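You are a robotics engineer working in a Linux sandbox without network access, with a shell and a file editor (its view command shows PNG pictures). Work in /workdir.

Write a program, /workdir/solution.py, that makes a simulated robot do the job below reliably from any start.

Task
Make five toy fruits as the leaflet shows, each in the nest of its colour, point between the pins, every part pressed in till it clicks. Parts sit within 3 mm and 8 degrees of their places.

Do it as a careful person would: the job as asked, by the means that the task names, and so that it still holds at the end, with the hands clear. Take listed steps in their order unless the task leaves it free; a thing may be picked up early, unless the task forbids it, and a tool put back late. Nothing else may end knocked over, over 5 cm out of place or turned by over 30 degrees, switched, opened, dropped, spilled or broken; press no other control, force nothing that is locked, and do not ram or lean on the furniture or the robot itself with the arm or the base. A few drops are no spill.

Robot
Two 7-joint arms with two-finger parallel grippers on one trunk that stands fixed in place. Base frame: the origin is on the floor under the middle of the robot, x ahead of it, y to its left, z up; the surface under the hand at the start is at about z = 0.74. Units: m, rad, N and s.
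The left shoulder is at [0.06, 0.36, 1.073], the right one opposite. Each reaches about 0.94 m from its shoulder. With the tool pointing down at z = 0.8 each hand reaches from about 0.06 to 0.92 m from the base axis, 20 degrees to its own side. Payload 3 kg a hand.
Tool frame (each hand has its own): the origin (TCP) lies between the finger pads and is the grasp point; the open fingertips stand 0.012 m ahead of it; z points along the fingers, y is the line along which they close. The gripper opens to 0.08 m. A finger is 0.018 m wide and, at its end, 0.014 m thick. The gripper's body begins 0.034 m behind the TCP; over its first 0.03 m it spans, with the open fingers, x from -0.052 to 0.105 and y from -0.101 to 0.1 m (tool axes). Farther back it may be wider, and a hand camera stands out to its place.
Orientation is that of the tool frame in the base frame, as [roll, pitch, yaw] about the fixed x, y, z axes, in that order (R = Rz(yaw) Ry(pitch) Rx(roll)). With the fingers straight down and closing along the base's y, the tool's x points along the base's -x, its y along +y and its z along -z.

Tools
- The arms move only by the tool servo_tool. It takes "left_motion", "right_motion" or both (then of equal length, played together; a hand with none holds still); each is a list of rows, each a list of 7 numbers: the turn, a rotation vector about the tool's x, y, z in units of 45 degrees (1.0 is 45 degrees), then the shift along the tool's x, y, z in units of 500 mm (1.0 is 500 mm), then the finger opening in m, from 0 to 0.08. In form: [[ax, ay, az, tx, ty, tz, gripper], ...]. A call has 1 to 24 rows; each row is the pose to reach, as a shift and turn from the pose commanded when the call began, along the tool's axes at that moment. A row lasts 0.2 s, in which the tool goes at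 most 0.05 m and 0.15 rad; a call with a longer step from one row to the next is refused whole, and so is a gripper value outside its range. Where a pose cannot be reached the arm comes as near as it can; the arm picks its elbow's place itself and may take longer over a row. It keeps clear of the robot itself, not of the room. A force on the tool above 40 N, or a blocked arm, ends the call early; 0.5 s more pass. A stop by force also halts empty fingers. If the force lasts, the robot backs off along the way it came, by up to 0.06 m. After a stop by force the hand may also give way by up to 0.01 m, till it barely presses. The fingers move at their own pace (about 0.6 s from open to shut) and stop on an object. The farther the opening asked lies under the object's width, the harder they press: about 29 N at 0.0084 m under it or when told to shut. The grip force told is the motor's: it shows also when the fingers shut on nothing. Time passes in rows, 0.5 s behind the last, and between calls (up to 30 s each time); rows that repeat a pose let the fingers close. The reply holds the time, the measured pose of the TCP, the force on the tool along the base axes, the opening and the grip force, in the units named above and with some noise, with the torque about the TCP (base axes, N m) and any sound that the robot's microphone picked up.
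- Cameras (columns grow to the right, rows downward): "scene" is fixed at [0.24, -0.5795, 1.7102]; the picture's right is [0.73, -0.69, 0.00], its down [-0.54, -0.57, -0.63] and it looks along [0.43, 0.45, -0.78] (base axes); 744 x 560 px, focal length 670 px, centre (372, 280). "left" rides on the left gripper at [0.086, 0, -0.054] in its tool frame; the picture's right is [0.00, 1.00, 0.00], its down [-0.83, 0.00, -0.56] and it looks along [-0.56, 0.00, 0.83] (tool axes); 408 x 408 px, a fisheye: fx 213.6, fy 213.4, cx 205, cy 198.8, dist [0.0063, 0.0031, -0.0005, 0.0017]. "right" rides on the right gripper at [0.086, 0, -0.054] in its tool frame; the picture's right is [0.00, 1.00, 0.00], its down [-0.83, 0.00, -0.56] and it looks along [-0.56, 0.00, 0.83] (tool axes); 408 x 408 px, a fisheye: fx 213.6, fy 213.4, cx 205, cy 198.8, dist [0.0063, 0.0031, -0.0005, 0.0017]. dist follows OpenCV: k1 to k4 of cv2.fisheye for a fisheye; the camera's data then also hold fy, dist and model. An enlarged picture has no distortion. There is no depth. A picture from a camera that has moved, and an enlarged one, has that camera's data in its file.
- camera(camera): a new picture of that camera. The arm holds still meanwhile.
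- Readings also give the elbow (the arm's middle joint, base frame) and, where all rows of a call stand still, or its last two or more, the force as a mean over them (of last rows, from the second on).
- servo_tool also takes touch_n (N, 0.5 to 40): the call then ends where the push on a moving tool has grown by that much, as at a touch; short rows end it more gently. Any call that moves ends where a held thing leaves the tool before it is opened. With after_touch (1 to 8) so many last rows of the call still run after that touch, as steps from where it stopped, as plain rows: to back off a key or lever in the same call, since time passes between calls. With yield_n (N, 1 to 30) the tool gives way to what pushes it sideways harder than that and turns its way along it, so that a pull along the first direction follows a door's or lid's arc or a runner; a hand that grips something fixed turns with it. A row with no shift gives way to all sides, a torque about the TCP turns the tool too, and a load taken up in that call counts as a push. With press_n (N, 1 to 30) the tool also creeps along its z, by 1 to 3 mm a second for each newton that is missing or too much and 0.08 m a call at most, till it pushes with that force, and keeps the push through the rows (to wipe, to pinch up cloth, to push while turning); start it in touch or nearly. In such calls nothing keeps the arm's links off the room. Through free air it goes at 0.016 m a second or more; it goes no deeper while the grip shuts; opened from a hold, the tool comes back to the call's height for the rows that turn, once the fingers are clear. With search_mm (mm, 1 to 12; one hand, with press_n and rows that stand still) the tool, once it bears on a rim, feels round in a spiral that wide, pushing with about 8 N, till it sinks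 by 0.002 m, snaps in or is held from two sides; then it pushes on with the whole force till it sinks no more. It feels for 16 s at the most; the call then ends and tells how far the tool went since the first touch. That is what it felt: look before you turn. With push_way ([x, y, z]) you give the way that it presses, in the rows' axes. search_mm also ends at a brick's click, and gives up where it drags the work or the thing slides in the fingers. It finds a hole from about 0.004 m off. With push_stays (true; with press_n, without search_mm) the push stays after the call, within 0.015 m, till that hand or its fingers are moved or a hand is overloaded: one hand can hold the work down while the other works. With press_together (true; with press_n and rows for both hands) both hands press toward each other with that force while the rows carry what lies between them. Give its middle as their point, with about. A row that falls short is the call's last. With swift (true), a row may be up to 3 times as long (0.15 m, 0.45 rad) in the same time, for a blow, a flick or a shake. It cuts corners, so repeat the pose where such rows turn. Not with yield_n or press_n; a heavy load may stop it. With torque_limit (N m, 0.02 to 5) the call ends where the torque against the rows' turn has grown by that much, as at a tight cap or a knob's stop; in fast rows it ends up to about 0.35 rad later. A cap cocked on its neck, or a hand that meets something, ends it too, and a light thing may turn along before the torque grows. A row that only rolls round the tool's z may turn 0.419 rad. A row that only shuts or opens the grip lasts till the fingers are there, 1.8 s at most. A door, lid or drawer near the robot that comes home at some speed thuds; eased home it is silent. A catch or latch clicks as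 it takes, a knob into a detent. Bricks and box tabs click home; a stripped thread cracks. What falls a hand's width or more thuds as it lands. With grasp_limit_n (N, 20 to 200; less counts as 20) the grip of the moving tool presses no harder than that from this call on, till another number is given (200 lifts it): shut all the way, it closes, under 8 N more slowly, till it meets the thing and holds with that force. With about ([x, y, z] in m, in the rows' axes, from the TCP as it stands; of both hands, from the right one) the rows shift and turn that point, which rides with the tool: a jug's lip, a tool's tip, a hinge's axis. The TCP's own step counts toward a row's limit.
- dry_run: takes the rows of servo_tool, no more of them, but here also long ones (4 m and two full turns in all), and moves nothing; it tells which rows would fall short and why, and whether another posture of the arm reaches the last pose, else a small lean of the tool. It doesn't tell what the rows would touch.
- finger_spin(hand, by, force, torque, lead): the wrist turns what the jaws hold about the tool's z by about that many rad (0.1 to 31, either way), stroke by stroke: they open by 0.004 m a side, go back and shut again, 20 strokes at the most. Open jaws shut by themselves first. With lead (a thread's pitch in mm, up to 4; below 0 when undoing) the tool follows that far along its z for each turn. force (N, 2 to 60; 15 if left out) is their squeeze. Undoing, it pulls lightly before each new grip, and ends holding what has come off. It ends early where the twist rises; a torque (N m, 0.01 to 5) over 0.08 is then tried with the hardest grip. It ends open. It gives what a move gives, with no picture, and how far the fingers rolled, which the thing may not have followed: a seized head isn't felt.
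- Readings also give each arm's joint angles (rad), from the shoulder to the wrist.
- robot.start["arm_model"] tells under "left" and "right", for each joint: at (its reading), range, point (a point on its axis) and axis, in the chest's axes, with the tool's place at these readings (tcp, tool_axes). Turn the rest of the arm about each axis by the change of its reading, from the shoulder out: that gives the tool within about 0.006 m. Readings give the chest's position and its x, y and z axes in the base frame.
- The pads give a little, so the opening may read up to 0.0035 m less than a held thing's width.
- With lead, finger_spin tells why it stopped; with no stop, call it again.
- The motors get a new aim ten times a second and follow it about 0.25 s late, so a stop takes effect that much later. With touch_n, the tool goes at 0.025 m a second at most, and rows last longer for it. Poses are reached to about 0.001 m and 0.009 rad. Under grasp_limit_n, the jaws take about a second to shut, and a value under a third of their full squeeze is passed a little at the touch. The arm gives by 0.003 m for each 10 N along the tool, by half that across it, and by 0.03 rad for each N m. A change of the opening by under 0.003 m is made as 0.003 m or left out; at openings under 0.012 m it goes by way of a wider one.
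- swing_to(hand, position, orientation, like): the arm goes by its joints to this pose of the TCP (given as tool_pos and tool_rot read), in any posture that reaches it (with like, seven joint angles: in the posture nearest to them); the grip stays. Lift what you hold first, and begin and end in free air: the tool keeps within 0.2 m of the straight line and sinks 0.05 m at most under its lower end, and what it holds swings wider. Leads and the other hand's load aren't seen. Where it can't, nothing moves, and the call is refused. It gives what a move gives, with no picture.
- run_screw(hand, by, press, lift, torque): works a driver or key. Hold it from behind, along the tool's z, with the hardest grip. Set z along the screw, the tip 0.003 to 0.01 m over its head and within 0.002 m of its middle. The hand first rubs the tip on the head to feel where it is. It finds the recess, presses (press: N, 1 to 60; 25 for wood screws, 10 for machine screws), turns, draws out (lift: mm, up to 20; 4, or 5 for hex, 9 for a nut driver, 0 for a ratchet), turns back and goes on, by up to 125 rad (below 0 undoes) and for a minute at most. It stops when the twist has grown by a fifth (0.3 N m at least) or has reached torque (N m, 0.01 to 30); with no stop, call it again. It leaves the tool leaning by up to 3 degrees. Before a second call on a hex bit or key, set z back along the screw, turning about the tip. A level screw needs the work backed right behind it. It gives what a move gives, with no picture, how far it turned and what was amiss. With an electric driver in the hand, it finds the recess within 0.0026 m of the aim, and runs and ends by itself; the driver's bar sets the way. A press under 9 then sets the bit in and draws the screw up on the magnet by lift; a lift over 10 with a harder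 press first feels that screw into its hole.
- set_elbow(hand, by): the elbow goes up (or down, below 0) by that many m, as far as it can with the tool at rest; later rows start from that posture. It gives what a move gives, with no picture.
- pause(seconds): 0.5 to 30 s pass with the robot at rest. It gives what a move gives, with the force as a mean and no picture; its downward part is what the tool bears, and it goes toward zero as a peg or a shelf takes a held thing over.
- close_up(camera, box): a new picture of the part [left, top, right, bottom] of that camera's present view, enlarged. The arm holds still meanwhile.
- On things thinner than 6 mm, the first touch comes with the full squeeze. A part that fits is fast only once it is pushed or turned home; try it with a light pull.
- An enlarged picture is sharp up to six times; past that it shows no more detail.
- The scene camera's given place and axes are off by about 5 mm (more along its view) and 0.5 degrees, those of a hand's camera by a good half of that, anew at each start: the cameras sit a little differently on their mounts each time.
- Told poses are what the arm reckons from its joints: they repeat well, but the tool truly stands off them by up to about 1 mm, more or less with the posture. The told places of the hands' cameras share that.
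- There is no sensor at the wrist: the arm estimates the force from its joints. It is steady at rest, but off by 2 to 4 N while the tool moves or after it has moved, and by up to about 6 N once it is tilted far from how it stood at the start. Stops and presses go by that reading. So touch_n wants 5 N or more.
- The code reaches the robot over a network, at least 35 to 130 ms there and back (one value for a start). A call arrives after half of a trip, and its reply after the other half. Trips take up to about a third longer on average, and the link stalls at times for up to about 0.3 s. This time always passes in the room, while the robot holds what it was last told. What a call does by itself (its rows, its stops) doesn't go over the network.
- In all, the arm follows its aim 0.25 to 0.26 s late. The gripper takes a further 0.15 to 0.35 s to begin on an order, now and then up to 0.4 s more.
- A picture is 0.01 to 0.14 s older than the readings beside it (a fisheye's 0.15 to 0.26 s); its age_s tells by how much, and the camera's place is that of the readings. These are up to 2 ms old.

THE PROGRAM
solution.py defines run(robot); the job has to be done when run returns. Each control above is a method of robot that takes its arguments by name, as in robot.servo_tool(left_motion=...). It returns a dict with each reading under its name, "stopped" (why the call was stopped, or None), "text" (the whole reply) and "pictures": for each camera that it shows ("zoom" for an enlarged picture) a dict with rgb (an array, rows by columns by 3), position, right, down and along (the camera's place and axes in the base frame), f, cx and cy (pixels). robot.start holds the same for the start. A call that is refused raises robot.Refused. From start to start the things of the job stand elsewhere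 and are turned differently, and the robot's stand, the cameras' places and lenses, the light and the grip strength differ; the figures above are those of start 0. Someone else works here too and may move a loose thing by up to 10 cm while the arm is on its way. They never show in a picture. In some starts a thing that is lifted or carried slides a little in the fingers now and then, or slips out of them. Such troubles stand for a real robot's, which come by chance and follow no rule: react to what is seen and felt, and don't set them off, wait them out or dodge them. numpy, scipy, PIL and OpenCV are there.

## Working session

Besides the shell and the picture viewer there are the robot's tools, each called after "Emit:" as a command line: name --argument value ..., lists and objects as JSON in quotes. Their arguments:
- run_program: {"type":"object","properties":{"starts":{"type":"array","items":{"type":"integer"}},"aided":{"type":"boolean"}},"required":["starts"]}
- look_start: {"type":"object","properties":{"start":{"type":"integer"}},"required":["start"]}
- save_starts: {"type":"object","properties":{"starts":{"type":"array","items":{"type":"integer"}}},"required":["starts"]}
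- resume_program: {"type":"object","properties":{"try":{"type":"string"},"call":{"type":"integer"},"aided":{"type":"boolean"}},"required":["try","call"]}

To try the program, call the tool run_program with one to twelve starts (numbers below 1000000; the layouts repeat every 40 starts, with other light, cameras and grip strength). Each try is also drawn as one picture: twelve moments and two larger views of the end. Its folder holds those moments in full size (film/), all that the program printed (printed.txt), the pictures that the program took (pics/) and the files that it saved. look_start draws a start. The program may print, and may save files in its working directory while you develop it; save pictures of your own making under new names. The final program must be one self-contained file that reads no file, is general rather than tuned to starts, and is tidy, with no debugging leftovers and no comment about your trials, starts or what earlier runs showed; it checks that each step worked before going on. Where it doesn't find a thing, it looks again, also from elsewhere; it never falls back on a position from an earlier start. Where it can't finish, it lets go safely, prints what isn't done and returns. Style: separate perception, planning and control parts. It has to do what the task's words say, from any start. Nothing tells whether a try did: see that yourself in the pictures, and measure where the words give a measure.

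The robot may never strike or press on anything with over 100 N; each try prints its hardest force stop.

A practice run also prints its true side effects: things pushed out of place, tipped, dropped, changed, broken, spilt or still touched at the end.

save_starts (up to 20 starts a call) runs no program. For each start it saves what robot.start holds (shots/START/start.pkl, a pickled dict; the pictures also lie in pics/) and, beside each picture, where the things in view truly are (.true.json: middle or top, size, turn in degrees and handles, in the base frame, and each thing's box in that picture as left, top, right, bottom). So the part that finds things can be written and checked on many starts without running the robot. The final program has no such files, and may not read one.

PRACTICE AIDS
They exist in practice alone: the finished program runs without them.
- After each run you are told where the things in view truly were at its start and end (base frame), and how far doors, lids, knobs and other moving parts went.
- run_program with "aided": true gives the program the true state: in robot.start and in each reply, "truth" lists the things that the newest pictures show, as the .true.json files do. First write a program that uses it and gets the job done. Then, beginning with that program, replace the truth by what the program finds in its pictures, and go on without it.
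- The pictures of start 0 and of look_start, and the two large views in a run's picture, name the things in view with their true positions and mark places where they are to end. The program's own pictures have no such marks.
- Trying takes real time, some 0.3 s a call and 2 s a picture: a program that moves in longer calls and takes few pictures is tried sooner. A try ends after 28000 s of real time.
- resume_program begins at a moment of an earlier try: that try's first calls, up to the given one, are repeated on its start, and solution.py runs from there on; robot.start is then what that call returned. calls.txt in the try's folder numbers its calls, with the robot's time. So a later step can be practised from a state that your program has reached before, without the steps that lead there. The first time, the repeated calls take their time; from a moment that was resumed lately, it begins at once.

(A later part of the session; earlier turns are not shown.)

```bash
cd /workdir && cat src/p5*.py
```

```text
PATIENCE = 16       # moves spent on a step before it is put off, and again before it is given up
# Places from which the table is searched, group by group.
VANTAGES = [[(0.58, -0.3, 1.0), (0.58, 0.15, 1.0)]]
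VANTAGES += [[(x, y, 0.94)] for x in (0.68, 0.48) for y in (-0.1, -0.42, 0.25)]
# Where on a lying part the fingertips press, and how far apart they stand for it.
FINGERTIP_PRESS = {"back": (shift(z=0.8 * MM), 0.018), "sprig": (shift(4.4 * MM, 0, 3.3 * MM), 0.0),
                   "face": (shift(z=16.8 * MM), 0.0)}


class Job:
    def __init__(self, robot):
        self.link = Link(robot)
        self.hands = {side: Hand(self.link, side) for side in ("left", "right")}
        self.arms = {side: hand.arm for side, hand in self.hands.items()}
        self.world = World()
        self.active = None

    @property
    def new_joints(self):
        """How many more joints were heard to close than are on record; below 0 after one has popped."""
        return self.link.clicks - self.world.joints()

    # Moving about

    def travel(self, hand, goal):
        obstacles = self.world.obstacles([each.load for each in self.hands.values()])
        hand.move(*route(hand.arm, hand.pose, goal, hand.opening, obstacles))

    def park(self, hand):
        home = shift(0.42, 1.25 * hand.arm.shoulder[1], 1.0) @ HAND_DOWN
        if distance(hand.pose, home) > 0.03:
            self.travel(hand, home)
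        if hand.twisted:
            hand.untwist()

    def take_hand(self, side):
        """Give one hand the table, with the other out of its way."""
        for hand in self.hands.values():
            if hand.side != side or (hand.twisted and hand.load is None):
                self.park(hand)
        self.active = side
        return self.hands[side]

    def nearest_hand(self, tool):
        """The hand that takes a pose with ease, the one at work if it can."""
        return self.take_hand(max(self.arms, key=lambda side: min(self.arms[side].reserve(tool), 0.02)
                                  + 0.01 * (side == self.active)))

    # Finding things

    def scan(self, place):
        """Pictures of the table round a place, from above it."""
        hand = self.take_hand("left" if place[1] > 0 else "right")
        hand.set_jaws(0.08)
        self.travel(hand, shift(*place) @ HAND_DOWN)
        camera = (hand.pose @ hand.mount)[:3, 3]
        tiles = camera + grid([0.12, 0.75], [-0.58, 0, 0.58], [-1]) * (camera[2] - PART_Z)
        return hand, [hand.look(tile, 0.45 * np.linalg.norm(tile - camera)) for tile in tiles]

    def calibrate_cameras(self):
        for hand in self.hands.values():
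            hand.set_jaws(0.08)
            self.park(hand)
        for side, hand in self.hands.items():
            for x in (0.42, 0.34, 0.5):
                self.travel(hand, shift(x, 0.7 * hand.arm.shoulder[1], 0.92) @ HAND_DOWN)
                if hand.calibrate():
                    break
            else:
                raise Trouble(f"the {side} camera does not show the finger pads")

    def locate_leaflet(self):
        hand = self.take_hand("right")
        target = np.array([0.92, -0.1, TABLE_Z + 0.08])
        views = []
        for y in (0.02, -0.26):
            yaw = np.degrees(np.arctan2(target[1] - y, 0.42))
            self.travel(hand, shift(0.52, y, 1.02) @ turn("z", yaw) @ turn("y", -28) @ HAND_DOWN)
            views.append(hand.look(target, 0.4))
        fit = find_leaflet(views)
        if fit.quality > 0.15:
            self.world.leaflet = fit.pose

    def locate_jig(self):
        for place in itertools.chain(*VANTAGES):
            guess = rough_jig(self.scan(place)[1])
            above = shift(*np.clip(guess[:2, 3], -0.45, 0.68), 0.95) @ HAND_DOWN
            hand = self.nearest_hand(above)
            self.travel(hand, above)
            view = hand.look(guess[:3, 3], 0.19)
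            fit = fit_jig(view, guess, 6)
            colours = label_colours(view, fit.pose)
            if fit.quality > FAIR_FIT and len(set(colours)) == len(colours):
                self.world.jig = fit.pose
                self.world.nests = [Nest(*pair, {}) for pair in zip(colours, LABEL_OFFSETS)]
                return
        raise Trouble("the jig was not found")

    def glimpse(self, place, sightings, patches):
        """Scan from a place; add the parts that lie level to sightings, other colour to patches."""
        world = self.world
        hand, views = self.scan(place)
        for colour, seen in sightings.items():
            seated = [part for part in world.parts if part.seated]
            hidden = world.lookalikes(colour, seated, 4 * MM)
            tried = []
            for spot in (spot for view in views for spot in coloured_spots(view.without(hidden), colour)):
                known = tried + [fit.pose[:3, 3] for _, fit in seen]
                if not on_table(spot) or any(np.linalg.norm(spot - other) < 0.022 for other in known):
                    continue
                tried.append(spot)
                kind, fit = identify(hand.look(spot, 0.045).without(hidden), colour, spot)
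                if fit.quality < GOOD_FIT or not on_table(fit.pose[:3, 3]):
                    patches[colour].append((fit.quality, spot))
                elif all(distance(fit.pose, other.pose) > 0.012 for _, other in seen):
                    seen.append((kind, fit))

    def survey(self, needed):
        """Find the loose parts anew, from more and more places until the needed ones are there."""
        world = self.world
        sightings = {colour: [] for colour in COLOURS if world.loose(colour)}
        inspected = []
        for places in VANTAGES:
            patches = {colour: [] for colour in sightings}
            for place in places:
                self.glimpse(place, sightings, patches)
            for colour, seen in sightings.items():
                world.assign(colour, seen)
            for part in needed:
                if part.missing and self.search(part, patches[part.colour], inspected):
                    sightings[part.colour].append((part.kind, Fit(part.pose, 1.0)))
            if not any(part.missing for part in needed):
                return
        # A part that shows clearly nowhere is half hidden, as a sprig is that stands in a shell.
        for part, _, fit in sorted(inspected, key=lambda entry: -entry[2].quality):
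            if part.missing and fit.quality >= POOR_FIT:
                part.pose, part.missing, part.hidden = fit.pose, False, True

    def search(self, part, patches, inspected):
        """Inspect the likeliest patches, and the place where a part was lost, until it is found."""
        spots = [spot for _, spot in sorted(patches, key=lambda entry: -entry[0])[:3]]
        spots += [] if part.pose is None else [np.r_[part.pose[:2, 3], PART_Z]]
        for spot in spots:
            known = [place for other, place, _ in inspected if other is part]
            known += [other.pose[:3, 3] for other in self.world.loose(part.colour) if not other.missing]
            if all(np.linalg.norm(spot - place) > 0.02 for place in known):
                inspected.append((part, spot, self.inspect(part, spot)))
                if not part.missing:
                    return True
        return False

    def look_at(self, hand, part, point, radius):
        """A picture for measuring a part, blind to other things of its colour."""
        hidden = self.world.lookalikes(part.colour, self.world.placed([part]), 1.5 * MM)
        return hand.look(point, radius).without(hidden)

    def inspect(self, part, spot):
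        """Measure a part that may lie in any way near a spot, looking from several sides."""
        obstacles = self.world.obstacles()
        looks = {side: plan_looks(arm, spot, obstacles) for side, arm in self.arms.items()}
        hand = self.take_hand(max(looks, key=lambda side: looks[side][0] + 0.1 * (side == self.active)))
        hand.set_jaws(0.08)
        views = []
        for tool in looks[hand.side][1]:
            self.travel(hand, tool)
            views.append(self.look_at(hand, part, spot, 0.05))
        fit = find_tumbled(views, part.kind, part.colour, spot) if views else Fit(None, 0.0)
        if part.kind == "face" and fit.quality > 0 and self.world.on_its_back(part, fit.pose, 3 * MM):
            fit = find_level(views, part.kind, part.colour, fit.pose[:3, 3])
        part.hidden = fit.quality >= POOR_FIT and not part.missing and agree(fit.pose, part.pose)
        part.missing, part.stray = not (part.hidden or fit.quality >= FAIR_FIT), False
        if not part.missing:
            part.pose = fit.pose
        return fit

    def confirm(self, hand, part):
        """Measure a loose part anew from close by; it is a stray unless it lies much as expected."""
        view = self.look_at(hand, part, part.pose[:3, 3], 0.038)
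        fit = find_part([view], part.kind, part.colour, around(part.pose, [0], [-20, 20]), 0.02,
                        spread=(4, 4, 4, 2, 2, 10))
        if part.kind == "face" and lean(fit.pose) < 20 and self.world.on_its_back(part, fit.pose, 10 * MM):
            fit.pose = align_groove(view, fit.pose)
        clear = fit.quality >= (FAIR_FIT if agree(fit.pose, part.pose) else GOOD_FIT)
        if clear:
            part.pose = fit.pose
        part.stray, part.hidden = not (clear or part.hidden), False
        return not part.stray

    def measure_seat(self, hand, kind, nest, tool):
        """Measure a seat from close by with the hand that is to use it, turned as it will be."""
        world = self.world
        if kind == "back":
            label = world.label(nest)[:3, 3]
            self.travel(hand, look_pose(tool, label + [0, 0, 0.01]))
            fit = fit_jig(hand.look(label, 0.07), world.jig, 2)
            if fit.quality > 0.45:
                world.jig = fit.pose
        else:
            back = nest.parts["back"]
            self.travel(hand, look_pose(tool, back.pose[:3, 3]))
            fit = fit_outline([hand.look(back.pose[:3, 3], 0.032)], SHAPES["back"], back.colour, back.pose,
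                              np.array([2, 2, 0.5, 0.3, 0.3, 3]), visible=lambda points: points[:, 2] > -4 * MM)
            if fit.quality > 0.5:
                back.pose = fit.pose
        return world.seat(kind, nest)

    def check_grip(self, hand, strict=True):
        """Measure how the held part sits in the fingers; if strict, only a small slide will do."""
        part, guess = hand.load, hand.pose @ hand.grip
        fit = find_held(self.look_at(hand, part, guess[:3, 3], 0.03), part.kind, part.colour, guess)
        slide = max(distance(fit.pose, guess) / (2 * MM), angle(fit.pose, guess) / 4) if strict else 0
        if slide > 3 or fit.quality < (FAIR_FIT if slide < 1 else GOOD_FIT):
            raise Trouble(f"the {part} has shifted in the fingers")
        hand.grip = inverse(hand.pose) @ fit.pose

    # Handling parts

    def approach(self, hand, part, tool):
        """Look at a part from behind the pose that is to take it; return whether it lies as planned."""
        planned = part.pose
        hand.set_jaws(0.06)
        self.travel(hand, look_pose(tool, planned[:3, 3]))
        return self.confirm(hand, part) and distance(part.pose, planned) < 0.01 and angle(part.pose, planned) < 12

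    def pick(self, hand, part, grasp):
        """Grip and lift a part that the hand has approached."""
        world = self.world
        for other in world.placed([part]):
            if not other.seated and distance(other.pose, part.pose) < 0.075:
                self.confirm(hand, other)
        tool = grasp.tool(part.pose, world.floor(part.pose[:3, 3]) - 2 * MM)
        part.failed.append(grasp)
        hand.set_jaws(best_opening(tool, grasp.hold.width, world.obstacles([part]))[0])
        hand.move(tool @ shift(z=-0.028), exact=True)
        hand.feel_toward(tool)
        if (inverse(hand.pose) @ grasp.tool(part.pose))[2, 3] + grasp.hold.depth > FINGERTIP + 2.5 * MM:
            raise Trouble(f"the fingers met something beside the {part}")
        hand.take(part, part.pose, grasp)
        part.pressed = False
        hand.rise(0.035)
        part.failed.clear()

    def stand_back(self, hand, part, pose):
        """Leave a part that was let go at pose, and measure how it has come to lie."""
        part.pose = pose
        hand.move(look_pose(hand.pose, pose[:3, 3]))
        hand.set_jaws(0.06)
        if not self.confirm(hand, part) and part.kind == "sprig":
            hand.set_jaws(0.0)
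            if hand.opening >= EMPTY_GRIP:
                # A leaf has wedged itself into a pad; the other hand can pull it out.
                hand.load = part
                self.hand_over(hand)

    def set_down(self, hand, goal=None):
        """Lay the held part on the table, by touch."""
        if goal is None:
            goal = plan_rest(self.world, hand.arm, hand.load, hand.grip)
        tool = goal @ inverse(hand.grip)
        self.travel(hand, shift(z=0.03) @ tool)
        hand.feel_toward(shift(z=-3 * MM) @ tool, force=6)
        self.stand_back(hand, hand.release(), goal)

    def hand_over(self, giver):
        """Pass the held part to the other hand, which lays it down turned over."""
        part = giver.load
        taking, meeting = plan_handover(self.world, self.arms, part, giver.grasp)
        taker = self.hands[taking.side]
        taker.set_jaws(taking.hold.width + 0.012)
        self.travel(giver, meeting @ inverse(giver.grip))
        self.travel(taker, taking.tool(meeting) @ shift(z=-0.08))
        self.check_grip(giver, strict=False)
        pose = giver.pose @ giver.grip
        taker.move(taking.tool(pose) @ shift(z=-0.028), exact=True)
        if taker.feel_toward(taking.tool(pose)):
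            raise Trouble(f"the hands touched while passing the {part}")
        taker.take(part, pose, taking)
        giver.release(gap=0.08)
        giver.feel_toward(giver.pose @ shift(z=-0.025), force=20)
        giver.back_off(0.06)
        self.set_down(self.take_hand(taker.side))

    def place(self, hand, nest):
        """Lay the held part on its seat, without pressing it."""
        part = hand.load
        seat = self.measure_seat(hand, part.kind, nest, self.world.seat(part.kind, nest) @ inverse(hand.grip))
        self.check_grip(hand)
        tool = seat @ inverse(hand.grip)
        hand.move(shift(z=0.03) @ tool)
        if hand.feel_toward(shift(z=6 * MM) @ tool, force=8):
            raise Trouble(f"the {part} met something above its seat")
        for height in (6 * MM, 1 * MM):
            hand.move(shift(z=height) @ tool, exact=True)
        self.stand_back(hand, hand.release(), seat)

    def ready(self, part, nest):
        """Whether a part only wants pressing."""
        return not part.pressed and lies_in_place(part, self.world.seat(part.kind, nest), self.new_joints > 0)

    def press_home(self, part, nest):
        """Press a part that lies on its seat with the fingertips, if a last look finds it in place."""
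        seat = self.world.seat(part.kind, nest)
        hand = self.nearest_hand(seat @ HAND_DOWN)
        if not (self.approach(hand, part, seat @ HAND_DOWN) and self.ready(part, nest)):
            return
        touch, opening = FINGERTIP_PRESS[part.kind]
        tool = rigid((part.pose @ touch)[:3, 3], seat[:3, :3]) @ HAND_DOWN @ shift(z=-FINGERTIP)
        hand.set_jaws(opening)
        self.travel(hand, shift(z=0.03) @ tool)
        hand.move(shift(z=4 * MM) @ tool, exact=True)
        part.pressed = part.stray = True
        hand.push_down()
        if self.new_joints > 0:
            nest.add(part, seat)
            self.link.clicks = self.world.joints()
        hand.rise(0.035)

    def transfer(self, part, nest):
        """Take a part one move nearer to its seat."""
        plan = plan_transfer(self.world, self.arms, part, nest, self.active)
        if plan is None:
            part.stray = True
            raise Trouble(f"neither hand can take the {part}")
        hand = self.take_hand(plan.grasp.side)
        as_planned = self.approach(hand, part, plan.grasp.tool(part.pose))
        if not as_planned or self.ready(part, nest):
            return
        self.pick(hand, part, plan.grasp)
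        if self.new_joints < 0:
            raise Trouble(f"a joint popped as the {part} was lifted")
        if plan.target == "seat":
            self.place(hand, nest)
        elif plan.target == "table":
            self.set_down(hand, plan.goal)
        else:
            self.hand_over(hand)

    def clear_hands(self):
        """After trouble: draw the hands back, and lay down or give up what they hold."""
        self.link.call("pause", seconds=1.5)
        for hand in sorted(self.hands.values(), key=lambda hand: hand.load is not None):
            part = hand.load
            if part is not None and hand.opening < EMPTY_GRIP:
                part.pose, part.missing, hand.load = hand.pose @ hand.grip, True, None
            if hand.load is not None and self.new_joints > 0:
                self.stand_back(hand, hand.release(), hand.pose @ hand.grip)
            if hand.load is None and (hand.pose[2, 3] < TRAVEL_Z - 0.02 or tool_lean(hand.pose) > 60):
                hand.back_off(0.04)
            if hand.twisted:
                hand.untwist()
            if hand.load is not None:
                self.set_down(self.take_hand(hand.side))

    def recover(self):
        for _ in range(3):
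            try:
                return self.clear_hands()
            except Trouble as trouble:
                print(f"While recovering: {trouble}")
        for hand in self.hands.values():
            if hand.load is not None:
                hand.load.missing = True
                hand.release()

    # The job

    def locate(self, part):
        """Look for a part if its place is in doubt; return whether it is known."""
        for _ in range(3):
            if part.stray and not part.missing:
                self.inspect(part, part.pose[:3, 3])
            if part.missing:
                self.survey([part])
            if part.missing or not part.stray:
                break
        return not part.missing

    def advance(self, kind, nest):
        """Make the next move toward getting a part clicked home; return whether it was found."""
        part = self.world.part_for(kind, nest)
        if not self.locate(part):
            print(f"The {kind} of the {nest.colour} fruit was not found.")
            return False
        if self.ready(part, nest):
            self.press_home(part, nest)
        else:
            self.transfer(part, nest)
        return True

    def review(self):
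        """After a joint was heard to pop, go over the topmost parts until the loose one is found."""
        for nest in self.world.nests:
            if nest.parts and self.new_joints < 0:
                part = nest.remove_top()
                self.press_home(part, nest)
                if part.pressed:
                    nest.add(part, self.world.seat(part.kind, nest))
        self.link.clicks = max(self.link.clicks, self.world.joints())

    def work(self):
        world = self.world
        self.calibrate_cameras()
        self.locate_leaflet()
        self.locate_jig()
        self.survey(world.parts)
        world.note_layout()
        moves = Counter()
        while True:
            try:
                self.review()
                steps = [step for step in world.steps() if moves[step] < 2 * PATIENCE]
                if not steps:
                    return
                step = min(steps, key=lambda step: moves[step] >= PATIENCE)
                moves[step] += 1
                if not self.advance(*step):
                    moves[step] += PATIENCE
            except Trouble as trouble:
                print(f"Trouble: {trouble}")
                self.recover()

    def finish(self):
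        undone = [f"{nest.colour} {kind}" for nest in self.world.nests for kind in KINDS
                  if kind not in nest.parts]
        if self.world.nests:
            print("Not done: " + ", ".join(undone) if undone else "All five fruits are made.")
        for hand in self.hands.values():
            self.park(hand)


def run(robot):
    job = Job(robot)
    for stage in (job.work, job.finish):
        try:
            stage()
        except Trouble as trouble:
            print(f"Not done: {trouble}")
            job.recover()
```

```bash
cd /workdir && cat src/p2*.py
```

```text
# ---------------------------------------------------------------------------------------
# Perception
# ---------------------------------------------------------------------------------------

# Hue, its half range and the least saturation of each colour, after white balance.
COLOURS = {"red": (1.5, 12, 0.44), "orange": (23.5, 8.5, 0.45), "yellow": (51.5, 10.5, 0.45),
           "green": (82, 17, 0.36), "leaf": (130, 25, 0.28), "purple": (271, 24, 0.3)}
FRUIT_COLOURS = [colour for colour in COLOURS if colour != "leaf"]
POOR_FIT, FAIR_FIT, GOOD_FIT = 0.3, 0.62, 0.78


def ramp(values, middle, width):
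    return np.clip(0.5 + (values - middle) / width, 0, 1).astype(np.float32)


def sample(image, pixels):
    pixels = pixels.astype(np.float32)
    return cv2.remap(image, pixels[..., 0], pixels[..., 1], cv2.INTER_LINEAR)


def white_balance(rgb):
    """The tint of the palest things in a picture."""
    pixels = cv2.blur(rgb, (3, 3)).reshape(-1, 3).astype(np.float32)
    paleness = pixels.min(1)
    low, high = np.percentile(paleness, [88, 98])
    white = pixels[(paleness >= low) & (paleness <= high)].mean(0)
    return white / white.mean()


class View:
    """An enlarged picture with the pose of the camera that took it."""

    def __init__(self, picture, pose, white):
        self.pose = pose
        self.focal = picture["f"]
        self.centre = np.array([picture["cx"], picture["cy"]]) - 0.5
        self.image = cv2.GaussianBlur(picture["rgb"].astype(np.float32), (0, 0), 0.7) / white
        self.size = np.array(self.image.shape[1::-1])
        self.hsv = cv2.cvtColor(cv2.GaussianBlur(self.image, (0, 0), 0.8) + 2, cv2.COLOR_RGB2HSV)
        self.blind = np.zeros(self.image.shape[:2], np.uint8)

    def without(self, clouds):
        """The same view, blind to what lies before or behind the hulls of some point clouds."""
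        view = copy.copy(self)
        view.blind = self.blind.copy()
        for cloud in clouds:
            pixels = self.project(cloud[self.depth(cloud) > 0.02])
            if len(pixels):
                cv2.fillConvexPoly(view.blind, cv2.convexHull(np.rint(pixels).astype(np.int32)), 1)
        return view

    def project(self, points):
        local = transform(inverse(self.pose), points)
        return local[..., :2] / np.maximum(local[..., 2:], MM) * self.focal + self.centre

    def ray(self, pixel):
        """Direction through a pixel, of unit depth."""
        return self.pose[:3, :3] @ np.r_[(pixel - self.centre) / self.focal, 1]

    def depth(self, point):
        return (point - self.pose[:3, 3]) @ self.pose[:3, 2]

    def scale(self, point):
        """Pixels per m at a point."""
        return self.focal / max(self.depth(point), 0.01)

    def shows(self, pixels, margin=6):
        column, row = np.moveaxis(np.clip(pixels, 0, self.size - 1).astype(int), -1, 0)
        inside = np.all((pixels > margin) & (pixels < self.size - margin), axis=-1)
        return inside & (self.blind[row, column] == 0)

    def likeness(self, colour):
        """How much each pixel is of a named colour, of any colour, or dark: 0 to 1."""
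        hue, saturation, value = np.moveaxis(self.hsv, -1, 0)
        if colour == "dark":
            return ramp(-np.log(value + 10), -4.4, 1.3)
        if colour == "any":
            return ramp(saturation, 0.28, 0.25)
        middle, half_range, least = COLOURS[colour]
        off = np.abs((hue - middle + 180) % 360 - 180)
        return ramp(-off, -half_range, 6) * ramp(saturation, least, 0.3)


class Wire:
    """Straight edges, given in mm, with the thing to the left of each as it is seen."""

    def __init__(self, edges):
        start, end = np.moveaxis(np.array(edges, float) * MM, 1, 0)
        self.points = np.vstack([start + t * (end - start) for t in np.linspace(0.1, 0.9, 9)])
        self.tangents = np.tile(unit(end - start), (9, 1))

    def outline(self, view, pose):
        ahead, here = (view.project(transform(pose, self.points + step * self.tangents))
                       for step in (0.1 * MM, 0))
        return self.points, unit(ahead - here) @ [[0, 1], [-1, 0]]


class Solid:
    """A dense cloud of surface points whose silhouette is matched with pictures."""

    def __init__(self, points):
        self.points = thin_out(points, 0.2 * MM)
        self.coarse = thin_out(points, 0.8 * MM)
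        self.sparse = thin_out(points, 3.5 * MM)

    def outline(self, view, pose):
        """The points that lie on the silhouette, and its outward normals there."""
        pixels = view.project(transform(pose, self.points))
        cell = 0.35 * MM * view.scale(pose[:3, 3])
        corner = pixels.min(0) - 4 * cell
        cells = np.clip(np.rint((pixels - corner) / cell), 0, 600).astype(int)
        mask = fill(cells, cells.max(0) + 5)
        contour = max(cv2.findContours(mask, cv2.RETR_EXTERNAL, cv2.CHAIN_APPROX_NONE)[0], key=len)
        contour = contour[:, 0].astype(float)
        tangents = gaussian_filter1d(contour, 2.0, axis=0, order=1, mode="wrap")[::2]
        normals = unit(tangents) @ [[0, 1], [-1, 0]]
        inner = cv2.erode(mask, np.ones((5, 5), np.uint8))
        outer = np.flatnonzero(inner[cells[:, 1], cells[:, 0]] == 0)
        nearest = cKDTree(pixels[outer]).query(corner + (contour[::2] + 2.5 * normals) * cell)[1]
        return self.points[outer[nearest]], normals


def fill(cells, size):
    """A mask of the given size that covers the cells and the gaps between them."""
    cells = cells[np.all((cells >= 0) & (cells < size), axis=1)]
    mask = np.zeros(size[::-1], np.uint8)
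    mask[cells[:, 1], cells[:, 0]] = 1
    return cv2.morphologyEx(mask, cv2.MORPH_CLOSE, np.ones((3, 3), np.uint8))


SHAPES = {"back": Solid(shell_points(True)), "face": Solid(shell_points(False)),
          "sprig": Solid(sprig_points())}


def find_edges(view, likeness, pixels, normals, span):
    """Distance along each normal to the edge where the colour ends, and whether one is there."""
    steps = np.arange(-span - 16, span + 6.01, 0.5)
    lines = pixels[:, None] + normals[:, None] * steps[:, None]
    contrast = np.linalg.norm(gaussian_filter1d(sample(view.image, lines), 1.5, 1, 1), axis=2)
    colour = sample(likeness, lines)
    fading = np.maximum(-gaussian_filter1d(colour, 5, 1, 1), 0)
    # Sheen makes the colour fade a little before the true edge.
    faded = lfilter([0.07], [1, -0.93], fading) * (1 - gaussian_filter1d(colour, 3, 1))
    fading = np.maximum(fading, faded)
    peak = (contrast * fading)[:, 32:-12].argmax(1) + 32
    rows = np.arange(len(pixels))
    around = np.arange(-1, 2)
    for _ in range(4):
        climb = contrast[rows[:, None], peak[:, None] + around].argmax(1) - 1
        peak = peak + climb
    before, top, after = contrast[rows[:, None], peak[:, None] + around].T
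    fine = np.clip(0.5 * (before - after) / np.minimum(before - 2 * top + after, -1e-6), -0.5, 0.5)
    return steps[peak] + 0.5 * fine, fading[rows, peak] > 0.004


@dataclass
class Fit:
    pose: np.ndarray
    quality: float      # share of the model's outline that lies on an edge of the picture


def fit_outline(views, shape, colour, guess, spread, search=2.5, visible=None):
    """Refine a pose until the shape's outline lies on the edges of the colour.

    spread says how far the pose may stray from the guess (mm and degrees, along the guess's
    own axes), search how far off the edges may lie at first (mm). visible picks the model
    points that nothing hides.
    """
    likenesses = [view.likeness(colour) for view in views]
    change, stiffness = np.zeros(6), (0.3 / np.array(spread)) ** 2
    for reach in (search, search, search / 2, search / 2, 0.8, 0.5, 0.5):
        pose, matches, expected = guess @ twist(change), [], 0
        for view, likeness in zip(views, likenesses):
            points, normals = shape.outline(view, pose)
            pixels = view.project(transform(pose, points))
            per_mm = view.scale(transform(pose, points.mean(0))) * MM
            offsets, found = find_edges(view, likeness, pixels, normals, max(2.5, reach * per_mm))
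            seen = view.shows(pixels) & (True if visible is None else visible(points))
            found &= seen
            expected += seen.sum()
            edges = pixels + normals * offsets[:, None]
            matches.append((view, points[found], normals[found] / max(per_mm, 4), edges[found]))

        def misfit(six):
            moved = guess @ twist(six)
            return np.concatenate([((view.project(transform(moved, points)) - edges) * normals).sum(1)
                                   for view, points, normals, edges in matches])

        misfits = misfit(change)
        slopes = np.stack([misfit(change + step) - misfits for step in 0.01 * np.eye(6)], 1) / 0.01
        step = np.zeros(6)
        for width in np.geomspace(reach, max(0.12, reach / 5), 12):
            weighted = slopes.T / (1 + ((misfits + slopes @ step) / width) ** 2)
            step = -np.linalg.solve(weighted @ slopes + np.diag(stiffness),
                                    weighted @ misfits + stiffness * change)
        change = change + step
    return Fit(guess @ twist(change), np.sum(np.abs(misfit(change)) < 0.25) / max(expected, 40))


def best_cover(likeness, cell, view, shape, guess, within):
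    """Slide a shape across a coarse picture; return how well it covers the colour at best, and where."""
    origin = view.project(guess[:3, 3])
    pixels = view.project(transform(guess, shape.coarse))
    inside = fill(np.rint((pixels - origin) / cell).astype(int) + 35, np.array([71, 71]))
    band = cv2.dilate(inside, np.ones((7, 7), np.uint8)) - inside
    inside = cv2.erode(inside, cv2.getStructuringElement(cv2.MORPH_CROSS, (3, 3)))
    kernel = inside / max(inside.sum(), 1) - 0.6 * band / max(band.sum(), 1)
    reach = int(within / MM)
    window = cv2.getRectSubPix(likeness, (71 + 2 * reach,) * 2, tuple((origin + 0.5) / cell + 0.5))
    _, score, _, place = cv2.minMaxLoc(cv2.matchTemplate(window, kernel.astype(np.float32), cv2.TM_CCORR))
    return score, origin + (np.array(place) - reach) * cell


def rough_poses(views, shape, colour, guesses, within, count):
    """Move each guess to where it covers the colour best in all views; return the best few."""
    coarse = []
    for view in views:
        cell = MM * view.scale(guesses[0][:3, 3])
        likeness = np.where(view.blind, np.float32(0.5), view.likeness(colour))
        likeness = cv2.resize(likeness, None, fx=1 / cell, fy=1 / cell, interpolation=cv2.INTER_AREA)
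        coarse.append((np.pad(likeness, 1), cell, view))
    ranked = []
    for guess in guesses:
        scores, pixels = zip(*(best_cover(*picture, shape, guess, within) for picture in coarse))
        place = crossing(views, pixels, guess[:3, 3])
        ranked.append((np.mean(scores), rigid(place, guess[:3, :3])))
    chosen = []
    for score, pose in sorted(ranked, key=lambda entry: -entry[0]):
        if score > 0.3 and len(chosen) < count and all(angle(pose, c) > 18 for c in chosen):
            chosen.append(pose)
    return chosen


def crossing(views, pixels, near):
    """Where the rays through a pixel of each view meet; on a single ray, the point nearest to near."""
    matrix, vector = 0.01 * np.eye(3), 0.01 * near
    for view, pixel in zip(views, pixels):
        ray = unit(view.ray(pixel))
        across = np.eye(3) - np.outer(ray, ray)
        matrix, vector = matrix + across, vector + across @ view.pose[:3, 3]
    return np.linalg.solve(matrix, vector)


def find_part(views, kind, colour, guesses, within, spread=(8, 8, 8, 6, 6, 15), count=3):
    """The best fit of a part near any of the guesses; its quality is 0 if nothing is there."""
    best = Fit(guesses[0], 0.0)
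    for _ in range(2):
        for pose in rough_poses(views, SHAPES[kind], colour, guesses, within, count):
            fit = fit_outline(views, SHAPES[kind], colour, pose, np.array(spread))
            best = max(best, fit, key=lambda f: f.quality)
        if not 0.3 < best.quality < 0.85:
            break
        guesses = [rigid(best.pose[:3, 3], guess[:3, :3]) for guess in guesses]
    return best


def find_level(views, kind, colour, spot):
    """The best fit of a part that lies level and the right way up near a spot."""
    return find_part(views, kind, colour, [rigid(spot) @ turn("z", yaw) for yaw in range(0, 360, 10)], 0.025)


def find_tumbled(views, kind, colour, spot):
    """The best fit of a part that may lie in any way near a spot."""
    heights = np.linspace(-1, 1, 50)
    guesses = [rigid(spot) @ turn("z", 137.5 * index) @ turn("y", np.degrees(np.arccos(height)))
               @ turn("z", yaw) for index, height in enumerate(heights) for yaw in range(0, 360, 24)]
    rough = rough_poses(views, SHAPES[kind], colour, guesses, 0.025, 10)
    if not rough:
        return Fit(rigid(spot), 0.0)
    guesses = [pose @ twist(np.r_[0, 0, 0, nudge]) for pose in rough for nudge in grid(*[[0, -10, 10]] * 3)]
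    return find_part(views, kind, colour, guesses, 0.006, (8, 8, 8, 15, 15, 15), 6)


def find_held(view, kind, colour, guess):
    """The fit of a part in the fingers, taken as not having turned unless that fits clearly worse."""
    steady = find_part([view], kind, colour, [guess], 0.004, (1, 0.5, 1, 0.1, 0.1, 0.1))
    turned = find_part([view], kind, colour, around(guess, [-12, 0, 12], [-12, 0, 12]), 0.006,
                       (1, 0.5, 1, 5, 8, 8))
    return turned if turned.quality > steady.quality + 0.07 else steady


def align_groove(view, pose):
    """A face shell's pose, turned about its z axis until its groove lies on the one in the picture."""
    along, across = np.radians(np.mgrid[-62:30:2, -13:13.1:0.5])
    band = np.stack([np.sin(along) * np.cos(across), np.sin(across), np.cos(along) * np.cos(across)], -1)
    shade = np.log(view.hsv[..., 2] + 10)

    def sharpness(turned):
        profiles = sample(shade, view.project(transform(turned, SHELL_RADIUS * band)))
        slopes = gaussian_filter1d(profiles, 4, axis=1, order=1)[:, 6:-6]
        return np.linalg.norm(unit(slopes - slopes.mean(1, keepdims=True)).mean(0))

    return max((pose @ turn("z", yaw) for yaw in np.arange(-30, 30.1, 0.5)), key=sharpness)


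def looks_hollow(view, pose):
    """Whether a shell turns its inside, with the rib and posts, toward the camera."""
    per_mm = MM * view.scale(pose[:3, 3])
    steps = np.arange(-10, 10.1, 0.5)
    pixels = view.project(pose[:3, 3]) + grid(steps, steps).reshape(len(steps), -1, 2) * per_mm
    shade = np.log(cv2.GaussianBlur(view.hsv[..., 2], (0, 0), 0.3 * per_mm) + 10)
    return np.mean(np.hypot(*np.gradient(sample(shade, pixels)))) > 0.034


def around(pose, pitches, yaws):
    """A pose and its neighbours, turned about its own y and z axes."""
    return [pose] + [pose @ turn("y", pitch) @ turn("z", yaw) for pitch in pitches for yaw in yaws]


def on_table(point):
    return (WORK_X[0] < point[0] < WORK_X[1] and WORK_Y[0] < point[1] < WORK_Y[1]
            and TABLE_Z - 0.01 < point[2] < TABLE_Z + 0.06)


def coloured_spots(view, colour):
    """Places just above the table where a picture shows a good patch of a colour."""
    per_m = view.focal * -view.ray(view.size / 2)[2] / (view.pose[2, 3] - PART_Z)
    mask = ((view.likeness(colour) > 0.6) & (view.blind == 0)).astype(np.uint8)
    mask = cv2.morphologyEx(mask, cv2.MORPH_OPEN, np.ones((3, 3), np.uint8))
    merged = cv2.dilate(mask, np.ones((int(10 * MM * per_m),) * 2, np.uint8))
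    count, labels = cv2.connectedComponents(merged)
    spots = []
    for label in range(1, count):
        pixels = np.argwhere((labels == label) & (mask > 0))[:, ::-1]
        ray = view.ray(pixels.mean(0))
        if len(pixels) > (8 * MM * per_m) ** 2 and ray[2] < -0.3:
            spots.append(view.pose[:3, 3] + ray * (PART_Z - view.pose[2, 3]) / ray[2])
    return spots


def identify(view, colour, spot):
    """Kind and fit of a part near a spot, taking it to lie level."""
    kind = "sprig" if colour == "leaf" else "back" if looks_hollow(view, rigid(spot)) else "face"
    return kind, find_level([view], kind, colour, spot)


def calibrate_mount(views, opening):
    """The camera's true pose on the hand, from pictures of both pads given in the tool's frame."""
    edges = np.array([[(6.65, 2, 11.72), (6.65, 7.5, 11.72)], [(9.15, 9.3, 10), (9.15, 9.3, -4)],
                      [(8, 7.92, -5.75), (-8, 7.92, -5.75)], [(-8.44, 6.5, -5.33), (-8.44, 1.5, -5.33)]])
    edges[..., 1] += opening / 2 / MM
    edges = np.vstack([edges[:, ::-1], edges * [1, -1, 1]]) * MM
    pads = Wire(transform(inverse(CAMERA_MOUNT), edges) / MM)
    fit = Fit(CAMERA_MOUNT, 0.0)
    for search in (8, 2):
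        fit = fit_outline(views, pads, "dark", fit.pose, np.array([9, 9, 9, 0.4, 0.4, 0.4]), search)
    return Fit(CAMERA_MOUNT @ inverse(fit.pose) @ CAMERA_MOUNT, fit.quality)


LABEL_OFFSETS = [(2 - index) * NEST_PITCH for index in range(5)]
LABEL_CORNERS = np.array([(-4.5, -20, 0), (-4.5, 20, 0), (4.5, 20, 0), (4.5, -20, 0)])
LABELS = Wire([(LABEL_CORNERS[[k, k - 1]] + [0, offset / MM, 0])
               for offset in LABEL_OFFSETS for k in range(4)])


def rough_jig(views):
    """Pose of the middle label: where five coloured bars stand in a row on a grey plate."""
    cell = 2 * MM
    xs, ys = np.arange(*WORK_X, cell), np.arange(*WORK_Y, cell)
    plane = grid(xs, ys, [LABEL_Z]).reshape(len(xs), len(ys), 3)
    total, weight = np.zeros((2, len(xs), len(ys)), np.float32)
    for view in views:
        pixels = view.project(plane)
        total += sample(view.likeness("any"), pixels) * view.shows(pixels)
        weight += view.shows(pixels)
    coloured = total / np.maximum(weight, 1)
    offsets = grid(np.arange(-40, 41), np.arange(-80, 81), [0]).reshape(81, 161, 3) * cell
    best = (-1, None)
    for yaw in range(-21, 22, 3):
        x, y, _ = np.moveaxis(transform(turn("z", -yaw), offsets), -1, 0)
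        from_label = np.abs(y[..., None] - LABEL_OFFSETS).min(-1)
        bars = (np.abs(x) < 4 * MM) & (from_label < 19 * MM)
        plate = (np.abs(x - 10 * MM) < 14 * MM) & (from_label < 31 * MM) & ~bars
        score = cv2.filter2D(coloured, -1, (bars / bars.sum() - plate / plate.sum()).astype(np.float32))
        place = plane[np.unravel_index(score.argmax(), score.shape)]
        best = max(best, (score.max(), rigid(place) @ turn("z", yaw)), key=lambda entry: entry[0])
    return best[1]


def fit_jig(view, guess, search):
    return fit_outline([view], LABELS, "any", guess, np.array([5, 5, 2, 0.05, 0.05, search / 3]), search)


def label_colours(view, jig):
    """The colour of each label, from left to right."""
    bar = grid(np.linspace(-2, 2, 3), np.linspace(-15, 15, 7), [0])[None] * MM
    return [max(FRUIT_COLOURS, key=lambda colour: sample(
        view.likeness(colour), view.project(transform(jig @ shift(y=offset), bar))).mean())
        for offset in LABEL_OFFSETS]


def find_leaflet(views):
    """Pose of the middle of the leaflet's foot: the leaning plane on which two pictures agree."""
    cell = 5 * MM
    heights, ys = np.arange(0.02, 0.2, cell), np.arange(-0.65, 0.5, cell)
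    sheet = grid(heights, ys, [0]).reshape(len(heights), len(ys), 3)[..., ::-1]
    shades = [np.log(cv2.GaussianBlur(view.image.mean(-1), (0, 0), 1.5) + 10) for view in views]
    width = int(LEAFLET_SIZE[0] / cell)
    best = (-1, None)
    for foot, yaw in grid(np.arange(0.6, 1.15, cell), np.arange(-24, 25, 2)):
        pose = shift(foot, 0, TABLE_Z) @ turn("z", yaw)
        points = transform(pose @ turn("y", LEAFLET_LEAN), sheet)
        slopes = []
        for view, shade in zip(views, shades):
            pixels = view.project(points)
            slope = np.gradient(sample(shade, pixels), axis=1) * view.shows(pixels)
            slopes.append(slope / np.sqrt(cv2.blur(slope ** 2, (5, 5)) + 1e-4))
        agreement = np.convolve((slopes[0] * slopes[1]).mean(0), np.ones(width) / width, "same")
        best = max(best, (agreement.max(), pose @ shift(y=ys[agreement.argmax()])),
                   key=lambda entry: entry[0])
    return Fit(best[1], best[0])
```

```bash
cd /workdir && cat build.sh dev/hook.py dev/x_stuck.py dev/x_common.py dev/sm.py dev/lg.py dev/ed.py; ls dev runs | head -120; ls shots
```

```text
#!/bin/bash
# usage: build.sh [dev [save]]
cd /workdir
cat src/p[0-5]*.py > solution.py
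if [ "$1" = dev ]; then
  echo "SAVE_VIEWS = $([ "$2" = save ] && echo True || echo False)" >> solution.py
  echo "WRAP = 'calibrate_cameras locate_leaflet locate_jig survey glimpse inspect confirm check_grip pick stand_back set_down place press_home recover advance finish hand_over unstick'.split()" >> solution.py
  [ -f dev/extra.py ] && cat dev/extra.py >> solution.py
  cat dev/hook.py >> solution.py
fi
python3 -c "import ast;ast.parse(open('/workdir/solution.py').read())" && wc -l solution.py


# ======================= dev hook =======================
import pickle as _pk, time as _tm, traceback as _tb
np.set_printoptions(precision=2, suppress=True, linewidth=170)
VERBOSE = globals().get('VERBOSE', False)
_LOG = open("log.txt", "w", buffering=1)
_S = dict(n=0, t=0.0, truth={}, ov=0, save=SAVE_VIEWS)
def _log(*a):
    print(f"[{_S['n']:4d} {_S['t']:6.1f}]", *a, file=_LOG)
def _p(T):
    return f"({T[0,3]*1e3:.1f},{T[1,3]*1e3:.1f},{T[2,3]*1e3:.1f}) h{heading(T):.1f} l{lean(T):.1f}"
def _d(T):
    return f"d{np.round(T[:3,3]*1e3,1)} r{np.round(rotation_vector(T),1)}"
_print = print
def print(*a, **k):
    if "file" not in k: _log("PRINT", *a)
    _print(*a, **k)
_call = Link.call
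def _c(self, name, **kw):
    _S['n'] += 1
    r = _call(self, name, **kw)
    _S['t'] = r.get('time_s', _S['t'])
    if r.get('truth'):
        _S['truth'] = r['truth']
    if VERBOSE and name == 'servo_tool':
        side = 'left' if 'left_motion' in kw else 'right'
        _log('   v', side, len(kw[side + '_motion']), np.round(kw[side + '_motion'][-1], 2), r[side + '_tool_pos'], r[side + '_tool_rot'], r[side + '_joint angles'], r['text'].split('time_s')[0][:200].replace('\n', ' '))
    heard = [l for l in r['text'].splitlines() if l.startswith('heard')]
    opts = {k: v for k, v in kw.items() if not k.endswith('motion') and k not in ('box', 'camera', 'push_way')}
    if r.get('stopped') or heard or opts:
        side = 'left' if 'left_motion' in kw else 'right'
        _log('   call', name, opts, 'STOPPED ' + str(r['stopped']) if r.get('stopped') else '', heard, r.get(side + '_wrist_force'), r.get(side + '_tool_pos'), r.get(side + '_opening'))
    return r
Link.call = _c
_vi = View.__init__
def _v(self, picture, pose, white):
    _vi(self, picture, pose, white); self.picture = {k: picture[k] for k in ('rgb', 'f', 'cx', 'cy')}; self.white = white
View.__init__ = _v
_look = Hand.look
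def _l(self, point, radius):
    v = _look(self, point, radius); v.n = _S['n']; v.tool = self.pose; v.side = self.side; v.opening = self.opening; v.truth = _S['truth']
    if _S['save']:
        _pk.dump(dict(picture=v.picture, white=v.white, pose=v.pose, tool=v.tool, side=v.side, opening=v.opening, truth=v.truth), open(f"v{v.n:04d}.pkl", "wb"))
    return v
Hand.look = _l
def _ov(v, shape, pose, text):
    im = np.clip(v.image * 1.2, 0, 255).astype(np.uint8); im[::4, ::4][v.blind[::4, ::4] > 0] = (0, 0, 255)
    try:
        for a in v.project(transform(pose, shape.outline(v, pose)[0]))[::2]:
            cv2.circle(im, tuple(np.rint(np.clip(a, -999, 999)).astype(int).tolist()), 1, (255, 255, 255), -1)
    except Exception: pass
    cv2.putText(im, f"{getattr(v,'n',0)} " + text, (2, 14), 0, 0.5, (0, 255, 255), 1)
    cv2.imwrite(f"ov{getattr(v,'n',0):04d}.jpg", im[..., ::-1])
def _terr(v, kind, colour, pose):
    tr = getattr(v, 'truth', None)
    if not tr: return ''
    tr = tr['things'] if isinstance(tr, dict) else tr
    c = [t for t in tr if (('leaf sprig' in t['name']) if kind == 'sprig' else (colour in t['name'] and 'shell' in t['name']))]
    if not c: return ''
    ctr = transform(pose, np.array([-0.0006 if kind == 'sprig' else 0.0036, 0, 0]))
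    t = min(c, key=lambda t: np.linalg.norm(np.array(t['centre'])[:2] - ctr[:2]) + 0.003 * (kind not in t['name']))
    return f"ERR {np.round((ctr - t['centre']) * 1e3, 1)} yaw {(heading(pose) - t['yaw'] - 90 + 180) % 360 - 180:.1f} [{t['name']}]"
_fp = find_part
def find_part(views, kind, colour, *a, **k):
    t = _tm.process_time(); f = _fp(views, kind, colour, *a, **k); view = views[-1]
    if _S['save']: _pk.dump(dict(kind=kind, colour=colour, a=a, k=k, pose=f.pose, q=f.quality, why=_S.get('why'), views=[v.n for v in views], blind=[np.packbits(v.blind) for v in views]), open(f"f{view.n:04d}.pkl", "wb"))
    _log(f"  find{len(views)} {kind} {colour} q{f.quality:.2f} {_p(f.pose)} {_terr(view, kind, colour, f.pose)} {_tm.process_time()-t:.1f}s")
    for v in views: _ov(v, SHAPES[kind], f.pose, f"{kind} {colour} q{f.quality:.2f}")
    return f
_ag = align_groove
def align_groove(view, pose):
    p = _ag(view, pose); _log(f"  groove {_p(pose)} -> {_p(p)} {_terr(view, 'face', '', p)}")
    _pk.dump(dict(picture=view.picture, white=view.white, pose=view.pose, truth=view.truth, guess=pose), open(f"groove{view.n:04d}.pkl", "wb"))
    return p
_fj = fit_jig
def fit_jig(view, *a, **k):
    f = _fj(view, *a, **k); _log(f"  jig q{f.quality:.2f} {_p(f.pose)}"); _ov(view, LABELS, f.pose, f"jig q{f.quality:.2f}"); return f
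_fo = fit_outline
def fit_outline(views, shape, colour, guess, *a, **k):
    f = _fo(views, shape, colour, guess, *a, **k)
    if 'visible' in k:
        v = views[0]; _log(f"  seat {colour} q{f.quality:.2f} {_p(guess)} -> {_p(f.pose)} {_terr(v, 'back', colour, f.pose)}"); _ov(v, shape, f.pose, f"seat q{f.quality:.2f}")
        _pk.dump(dict(picture=v.picture, white=v.white, pose=v.pose, tool=v.tool, side=v.side, opening=v.opening, truth=v.truth, colour=colour, guess=guess), open(f"seat{v.n:04d}.pkl", "wb"))
    return f
_fl = find_leaflet
def find_leaflet(views):
    t = _tm.process_time(); f = _fl(views); _log(f"  leaflet q{f.quality:.2f} {_p(f.pose)} {_tm.process_time()-t:.1f}s"); return f
_cm = calibrate_mount
def calibrate_mount(*a):
    f = _cm(*a); _log(f"  mount q{f.quality:.2f} {_d(inverse(CAMERA_MOUNT) @ f.pose)}"); return f
_pt = plan_transfer
def plan_transfer(world, arms, part, *a, **k):
    t = _tm.process_time(); p = _pt(world, arms, part, *a, **k)
    _log(f"PLAN {part} at {_p(part.pose)}:", p and f"{p.grasp.side} {([k for k, v in globals().items() if v is p.grasp.hold] + ['EXTRA'])[0]} az{p.grasp.azimuth} p{p.grasp.pitch} {'F' * p.grasp.flipped} -> {p.target} cost {p.cost:.0f}", f"{_tm.process_time()-t:.1f}s"); return p
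_wrap_done = 1
def _wrap(name):
    f = getattr(Job, name)
    def g(self, *a, **k):
        _S['why'] = name
        _log(name, *[str(x) if isinstance(x, (str, Part)) else getattr(x, 'side', None) or getattr(x, 'colour', '') for x in a])
        g0 = getattr(a[0], 'grip', None) if a else None
        if name in ('confirm',) and isinstance(a[0], Hand): _log('  joints', a[0].side, self.link.readings[a[0].side + '_joint angles'])
        r = f(self, *a, **k)
        if name == 'check_grip': _log('  slide', _d(inverse(g0) @ a[0].grip), a[0].opening)
        if name == 'pick': _log('  grip', _d(a[0].grip), a[0].opening)
        if isinstance(r, np.ndarray) and r.shape == (4, 4): _log("  ->", name, _p(r), _d(r) if name in ('pick', 'measure_in_hand') else '', {s: h.opening for s, h in self.hands.items()})
        return r
    setattr(Job, name, g)
for _n in WRAP:
    if hasattr(Job, _n): _wrap(_n)
_run = run
def run(robot):
    try:
        _run(robot)
    except Exception:
        _log(_tb.format_exc()); _print(_tb.format_exc())
    _log("END cpu", _tm.process_time())
    _print("calls", _S['n'], "time", _S['t'])

# ---- experiment helpers (dev only) ----
import pickle
class Proxy:
    def __init__(self, robot, number):
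        self._r = robot
        self.start = dict(pickle.load(open(f'/workdir/shots/{number}/start.pkl', 'rb')))
        self.start.update({k: v for k, v in robot.start.items() if k not in ('pictures',)})
        if 'left_tool_pos' not in robot.start:
            self.start.update({k: v for k, v in robot.pause(seconds=0.5).items() if k != 'pictures'})
    def __getattr__(self, name):
        return getattr(self._r, name)
def snap(hand, name, point=None, radius=0.035):
    v = hand.look(transform(hand.pose, np.array([0, 0, 0.008])) if point is None else point, radius)
    im = np.clip(255 * (v.image / 255) ** 0.7, 0, 255).astype(np.uint8)
    cv2.putText(im, f'{name} {hand.opening*1e3:.1f}', (2, 30), 0, 0.6, (255, 0, 0), 2)
    cv2.imwrite(f's{_S["n"]:04d}.jpg', im[..., ::-1])
    return v

def run(robot):
    job = Job(Proxy(robot, 8)); w = job.world
    job.hands['left'].mount = CAMERA_MOUNT @ twist(np.array([-0.4, -0.1, 5.1, -0.1, -0.2, 0]))
    job.hands['right'].mount = CAMERA_MOUNT @ twist(np.array([-4.4, 0.8, -7.1, 0, -0.3, -0.2]))
    w.jig = shift(0.5796, -0.1338, 0.7517)
    w.nests = [Nest(c, o, {}) for c, o in zip(['orange', 'yellow', 'red', 'purple', 'green'], LABEL_OFFSETS)]
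    nest = w.nests[0]; back = w.part_for('back', nest); back.pose = w.seat('back', nest); back.seated = True; back.missing = False; nest.parts['back'] = back
    part = w.part_for('sprig', nest); part.missing = False
    hand = job.hands['right']; job.active = 'right'
    hand.grasp = Grasp('right', LEAF_HOLD, 0, 0, False); seat = w.seat('sprig', nest)
    hand.grip = inverse(hand.grasp.tool(seat)) @ seat
    try: job.stand_back(hand, part, seat)
    except Trouble as t:
        print(t); job.recover()
    job.assemble('sprig', nest)

# ---- experiment helpers (dev only) ----
import pickle
class Proxy:
    def __init__(self, robot, number):
        self._r = robot
        self.start = dict(pickle.load(open(f'/workdir/shots/{number}/start.pkl', 'rb')))
        self.start.update({k: v for k, v in robot.start.items() if k not in ('pictures',)})
        if 'left_tool_pos' not in robot.start:
            self.start.update({k: v for k, v in robot.pause(seconds=0.5).items() if k != 'pictures'})
    def __getattr__(self, name):
        return getattr(self._r, name)
def snap(hand, name, point=None, radius=0.035):
    v = hand.look(transform(hand.pose, np.array([0, 0, 0.008])) if point is None else point, radius)
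    im = np.clip(255 * (v.image / 255) ** 0.7, 0, 255).astype(np.uint8)
    cv2.putText(im, f'{name} {hand.opening*1e3:.1f}', (2, 30), 0, 0.6, (255, 0, 0), 2)
    cv2.imwrite(f's{_S["n"]:04d}.jpg', im[..., ::-1])
    return v
"""summary of runs: python3 dev/sm.py 028"""
import sys,re,glob,ast
import numpy as np
for d in sorted(sum((glob.glob(f'/workdir/runs/{p}*') for p in sys.argv[1:]),[])):
    try: L=open(d+'/log.txt').read().splitlines()
    except Exception: continue
    j3=[abs(ast.literal_eval(l[l.rindex('['):])[2]) for l in L if '  joints' in l]
    snaps=sum(l.count('heard: snap') for l in L)
    print(d.split('/')[-1], 'snaps',snaps,'plans',sum('PLAN' in l for l in L),'inspect',sum('] inspect' in l for l in L),'glimpse',sum('] glimpse' in l for l in L),'swing',sum('swing_to' in l for l in L),'j3max',max(j3,default=0), L[-1][:60])
    for l in L:
        if ('PRINT' in l and 'All five' not in l) or 'Traceback' in l or 'Error' in l or ('heard' in l and 'snap' not in l) or ('STOPPED' in l and 'as much as was asked' not in l):
            print('    ',re.sub(r'\s+',' ',l)[:190])
import sys,re
f=f'/workdir/runs/{sys.argv[1]}/log.txt'; a,b=(int(sys.argv[2]),int(sys.argv[3])) if len(sys.argv)>3 else (0,10**9)
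for l in open(f):
    m=re.match(r'\[\s*(\d+)\s+([\d.]+)\] (.*)',l)
    if not m: print(l.rstrip()); continue
    n=int(m[1]); t=m[3]
    if not a<=n<=b: continue
    if re.match(r'(confirm|check_grip|place|stand_back|  jig|  joints|recover|pick)',t): continue
    if 'touch_n' in t and 'STOPPED' not in t: continue
    t=re.sub(r" \{'left.*\}",'',t); t=re.sub(r' \d+\.\ds$','',t); t=re.sub(r'\[[a-z ]+\]$','',t); t=t.replace('call servo_tool ','')
    t=re.sub(r'STOPPED stopped in row \d+ \(\w+ hand\): the force on the tool changed.*?got','TOUCH',t)
    print(n,t[:200])
def sub(f,a,b,cnt=1):
    f='/workdir/src/'+{'0':'p0_head','1':'p1_models','2':'p2_vision','3':'p3_plan','4':'p4_control','5':'p5_job'}.get(f,f)+'.py'
    s=open(f).read(); assert s.count(a)==cnt,(f,s.count(a),a); open(f,'w').write(s.replace(a,b))
def cut(f,a,b,new):
    f='/workdir/src/'+{'0':'p0_head','1':'p1_models','2':'p2_vision','3':'p3_plan','4':'p4_control','5':'p5_job'}.get(f,f)+'.py'
    s=open(f).read(); assert s.count(a)==1,(f,s.count(a),a); i=s.index(a); j=s.index(b,i+1) if b else len(s); open(f,'w').write(s[:i]+new+s[j:])
dev:
base.py
c1.py
c2.py
c3.py
cal.py
col.py
e1.py
e2.py
e3.py
e4.py
e5.py
e6.py
e7.py
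e8.py
ed.py
fit.py
fit_shell.py
fit_sprig.py
hook.py
lg.py
lib.py
m7.npy
mont.py
mounts.pk
ov.py
sm.py
t1.py
t2.py
t3.py
t4.py
t5.py
t6.py
t7.py
t8.py
x_common.py
x_drop.py
x_fliptest.py
x_init.py
x_stuck.py

runs:
001_start0
003_start0
004_start0
005_start7
006_start7
007_start7
008_start7
009_start7
010_start7
011_start7
012_start1
012_start14
012_start15
012_start18
012_start2
012_start6
013_start7
014_start0
014_start1
014_start2
014_start3
014_start4
014_start5
015_start2
016_start2
017_start2
018_start1
018_start7
019_start7
020_start2
020_start3
021_start1
022_start3
023_start3
024_start3
025_start3
026_start3
027_start3
028_start0
028_start4
028_start5
028_start6
028_start8
028_start9
029_start8
030_start4
030_start8
031_start4
031_start8
032_start8
033_start8
034_start8
035_start8
036_start8
037_start8
038_start8
039_start8
040_start8
041_start10
041_start11
041_start12
041_start13
041_start14
041_start15
042_start13
042_start4
043_start16
043_start17
044_start18
044_start19
045_start3
045_start7
046_start11
046_start5
047_start40
047_start41
047_start42
047_start43
0
1
10
11
12
13
14
15
16
17
18
19
2
3
4
5
6
7
8
9
```

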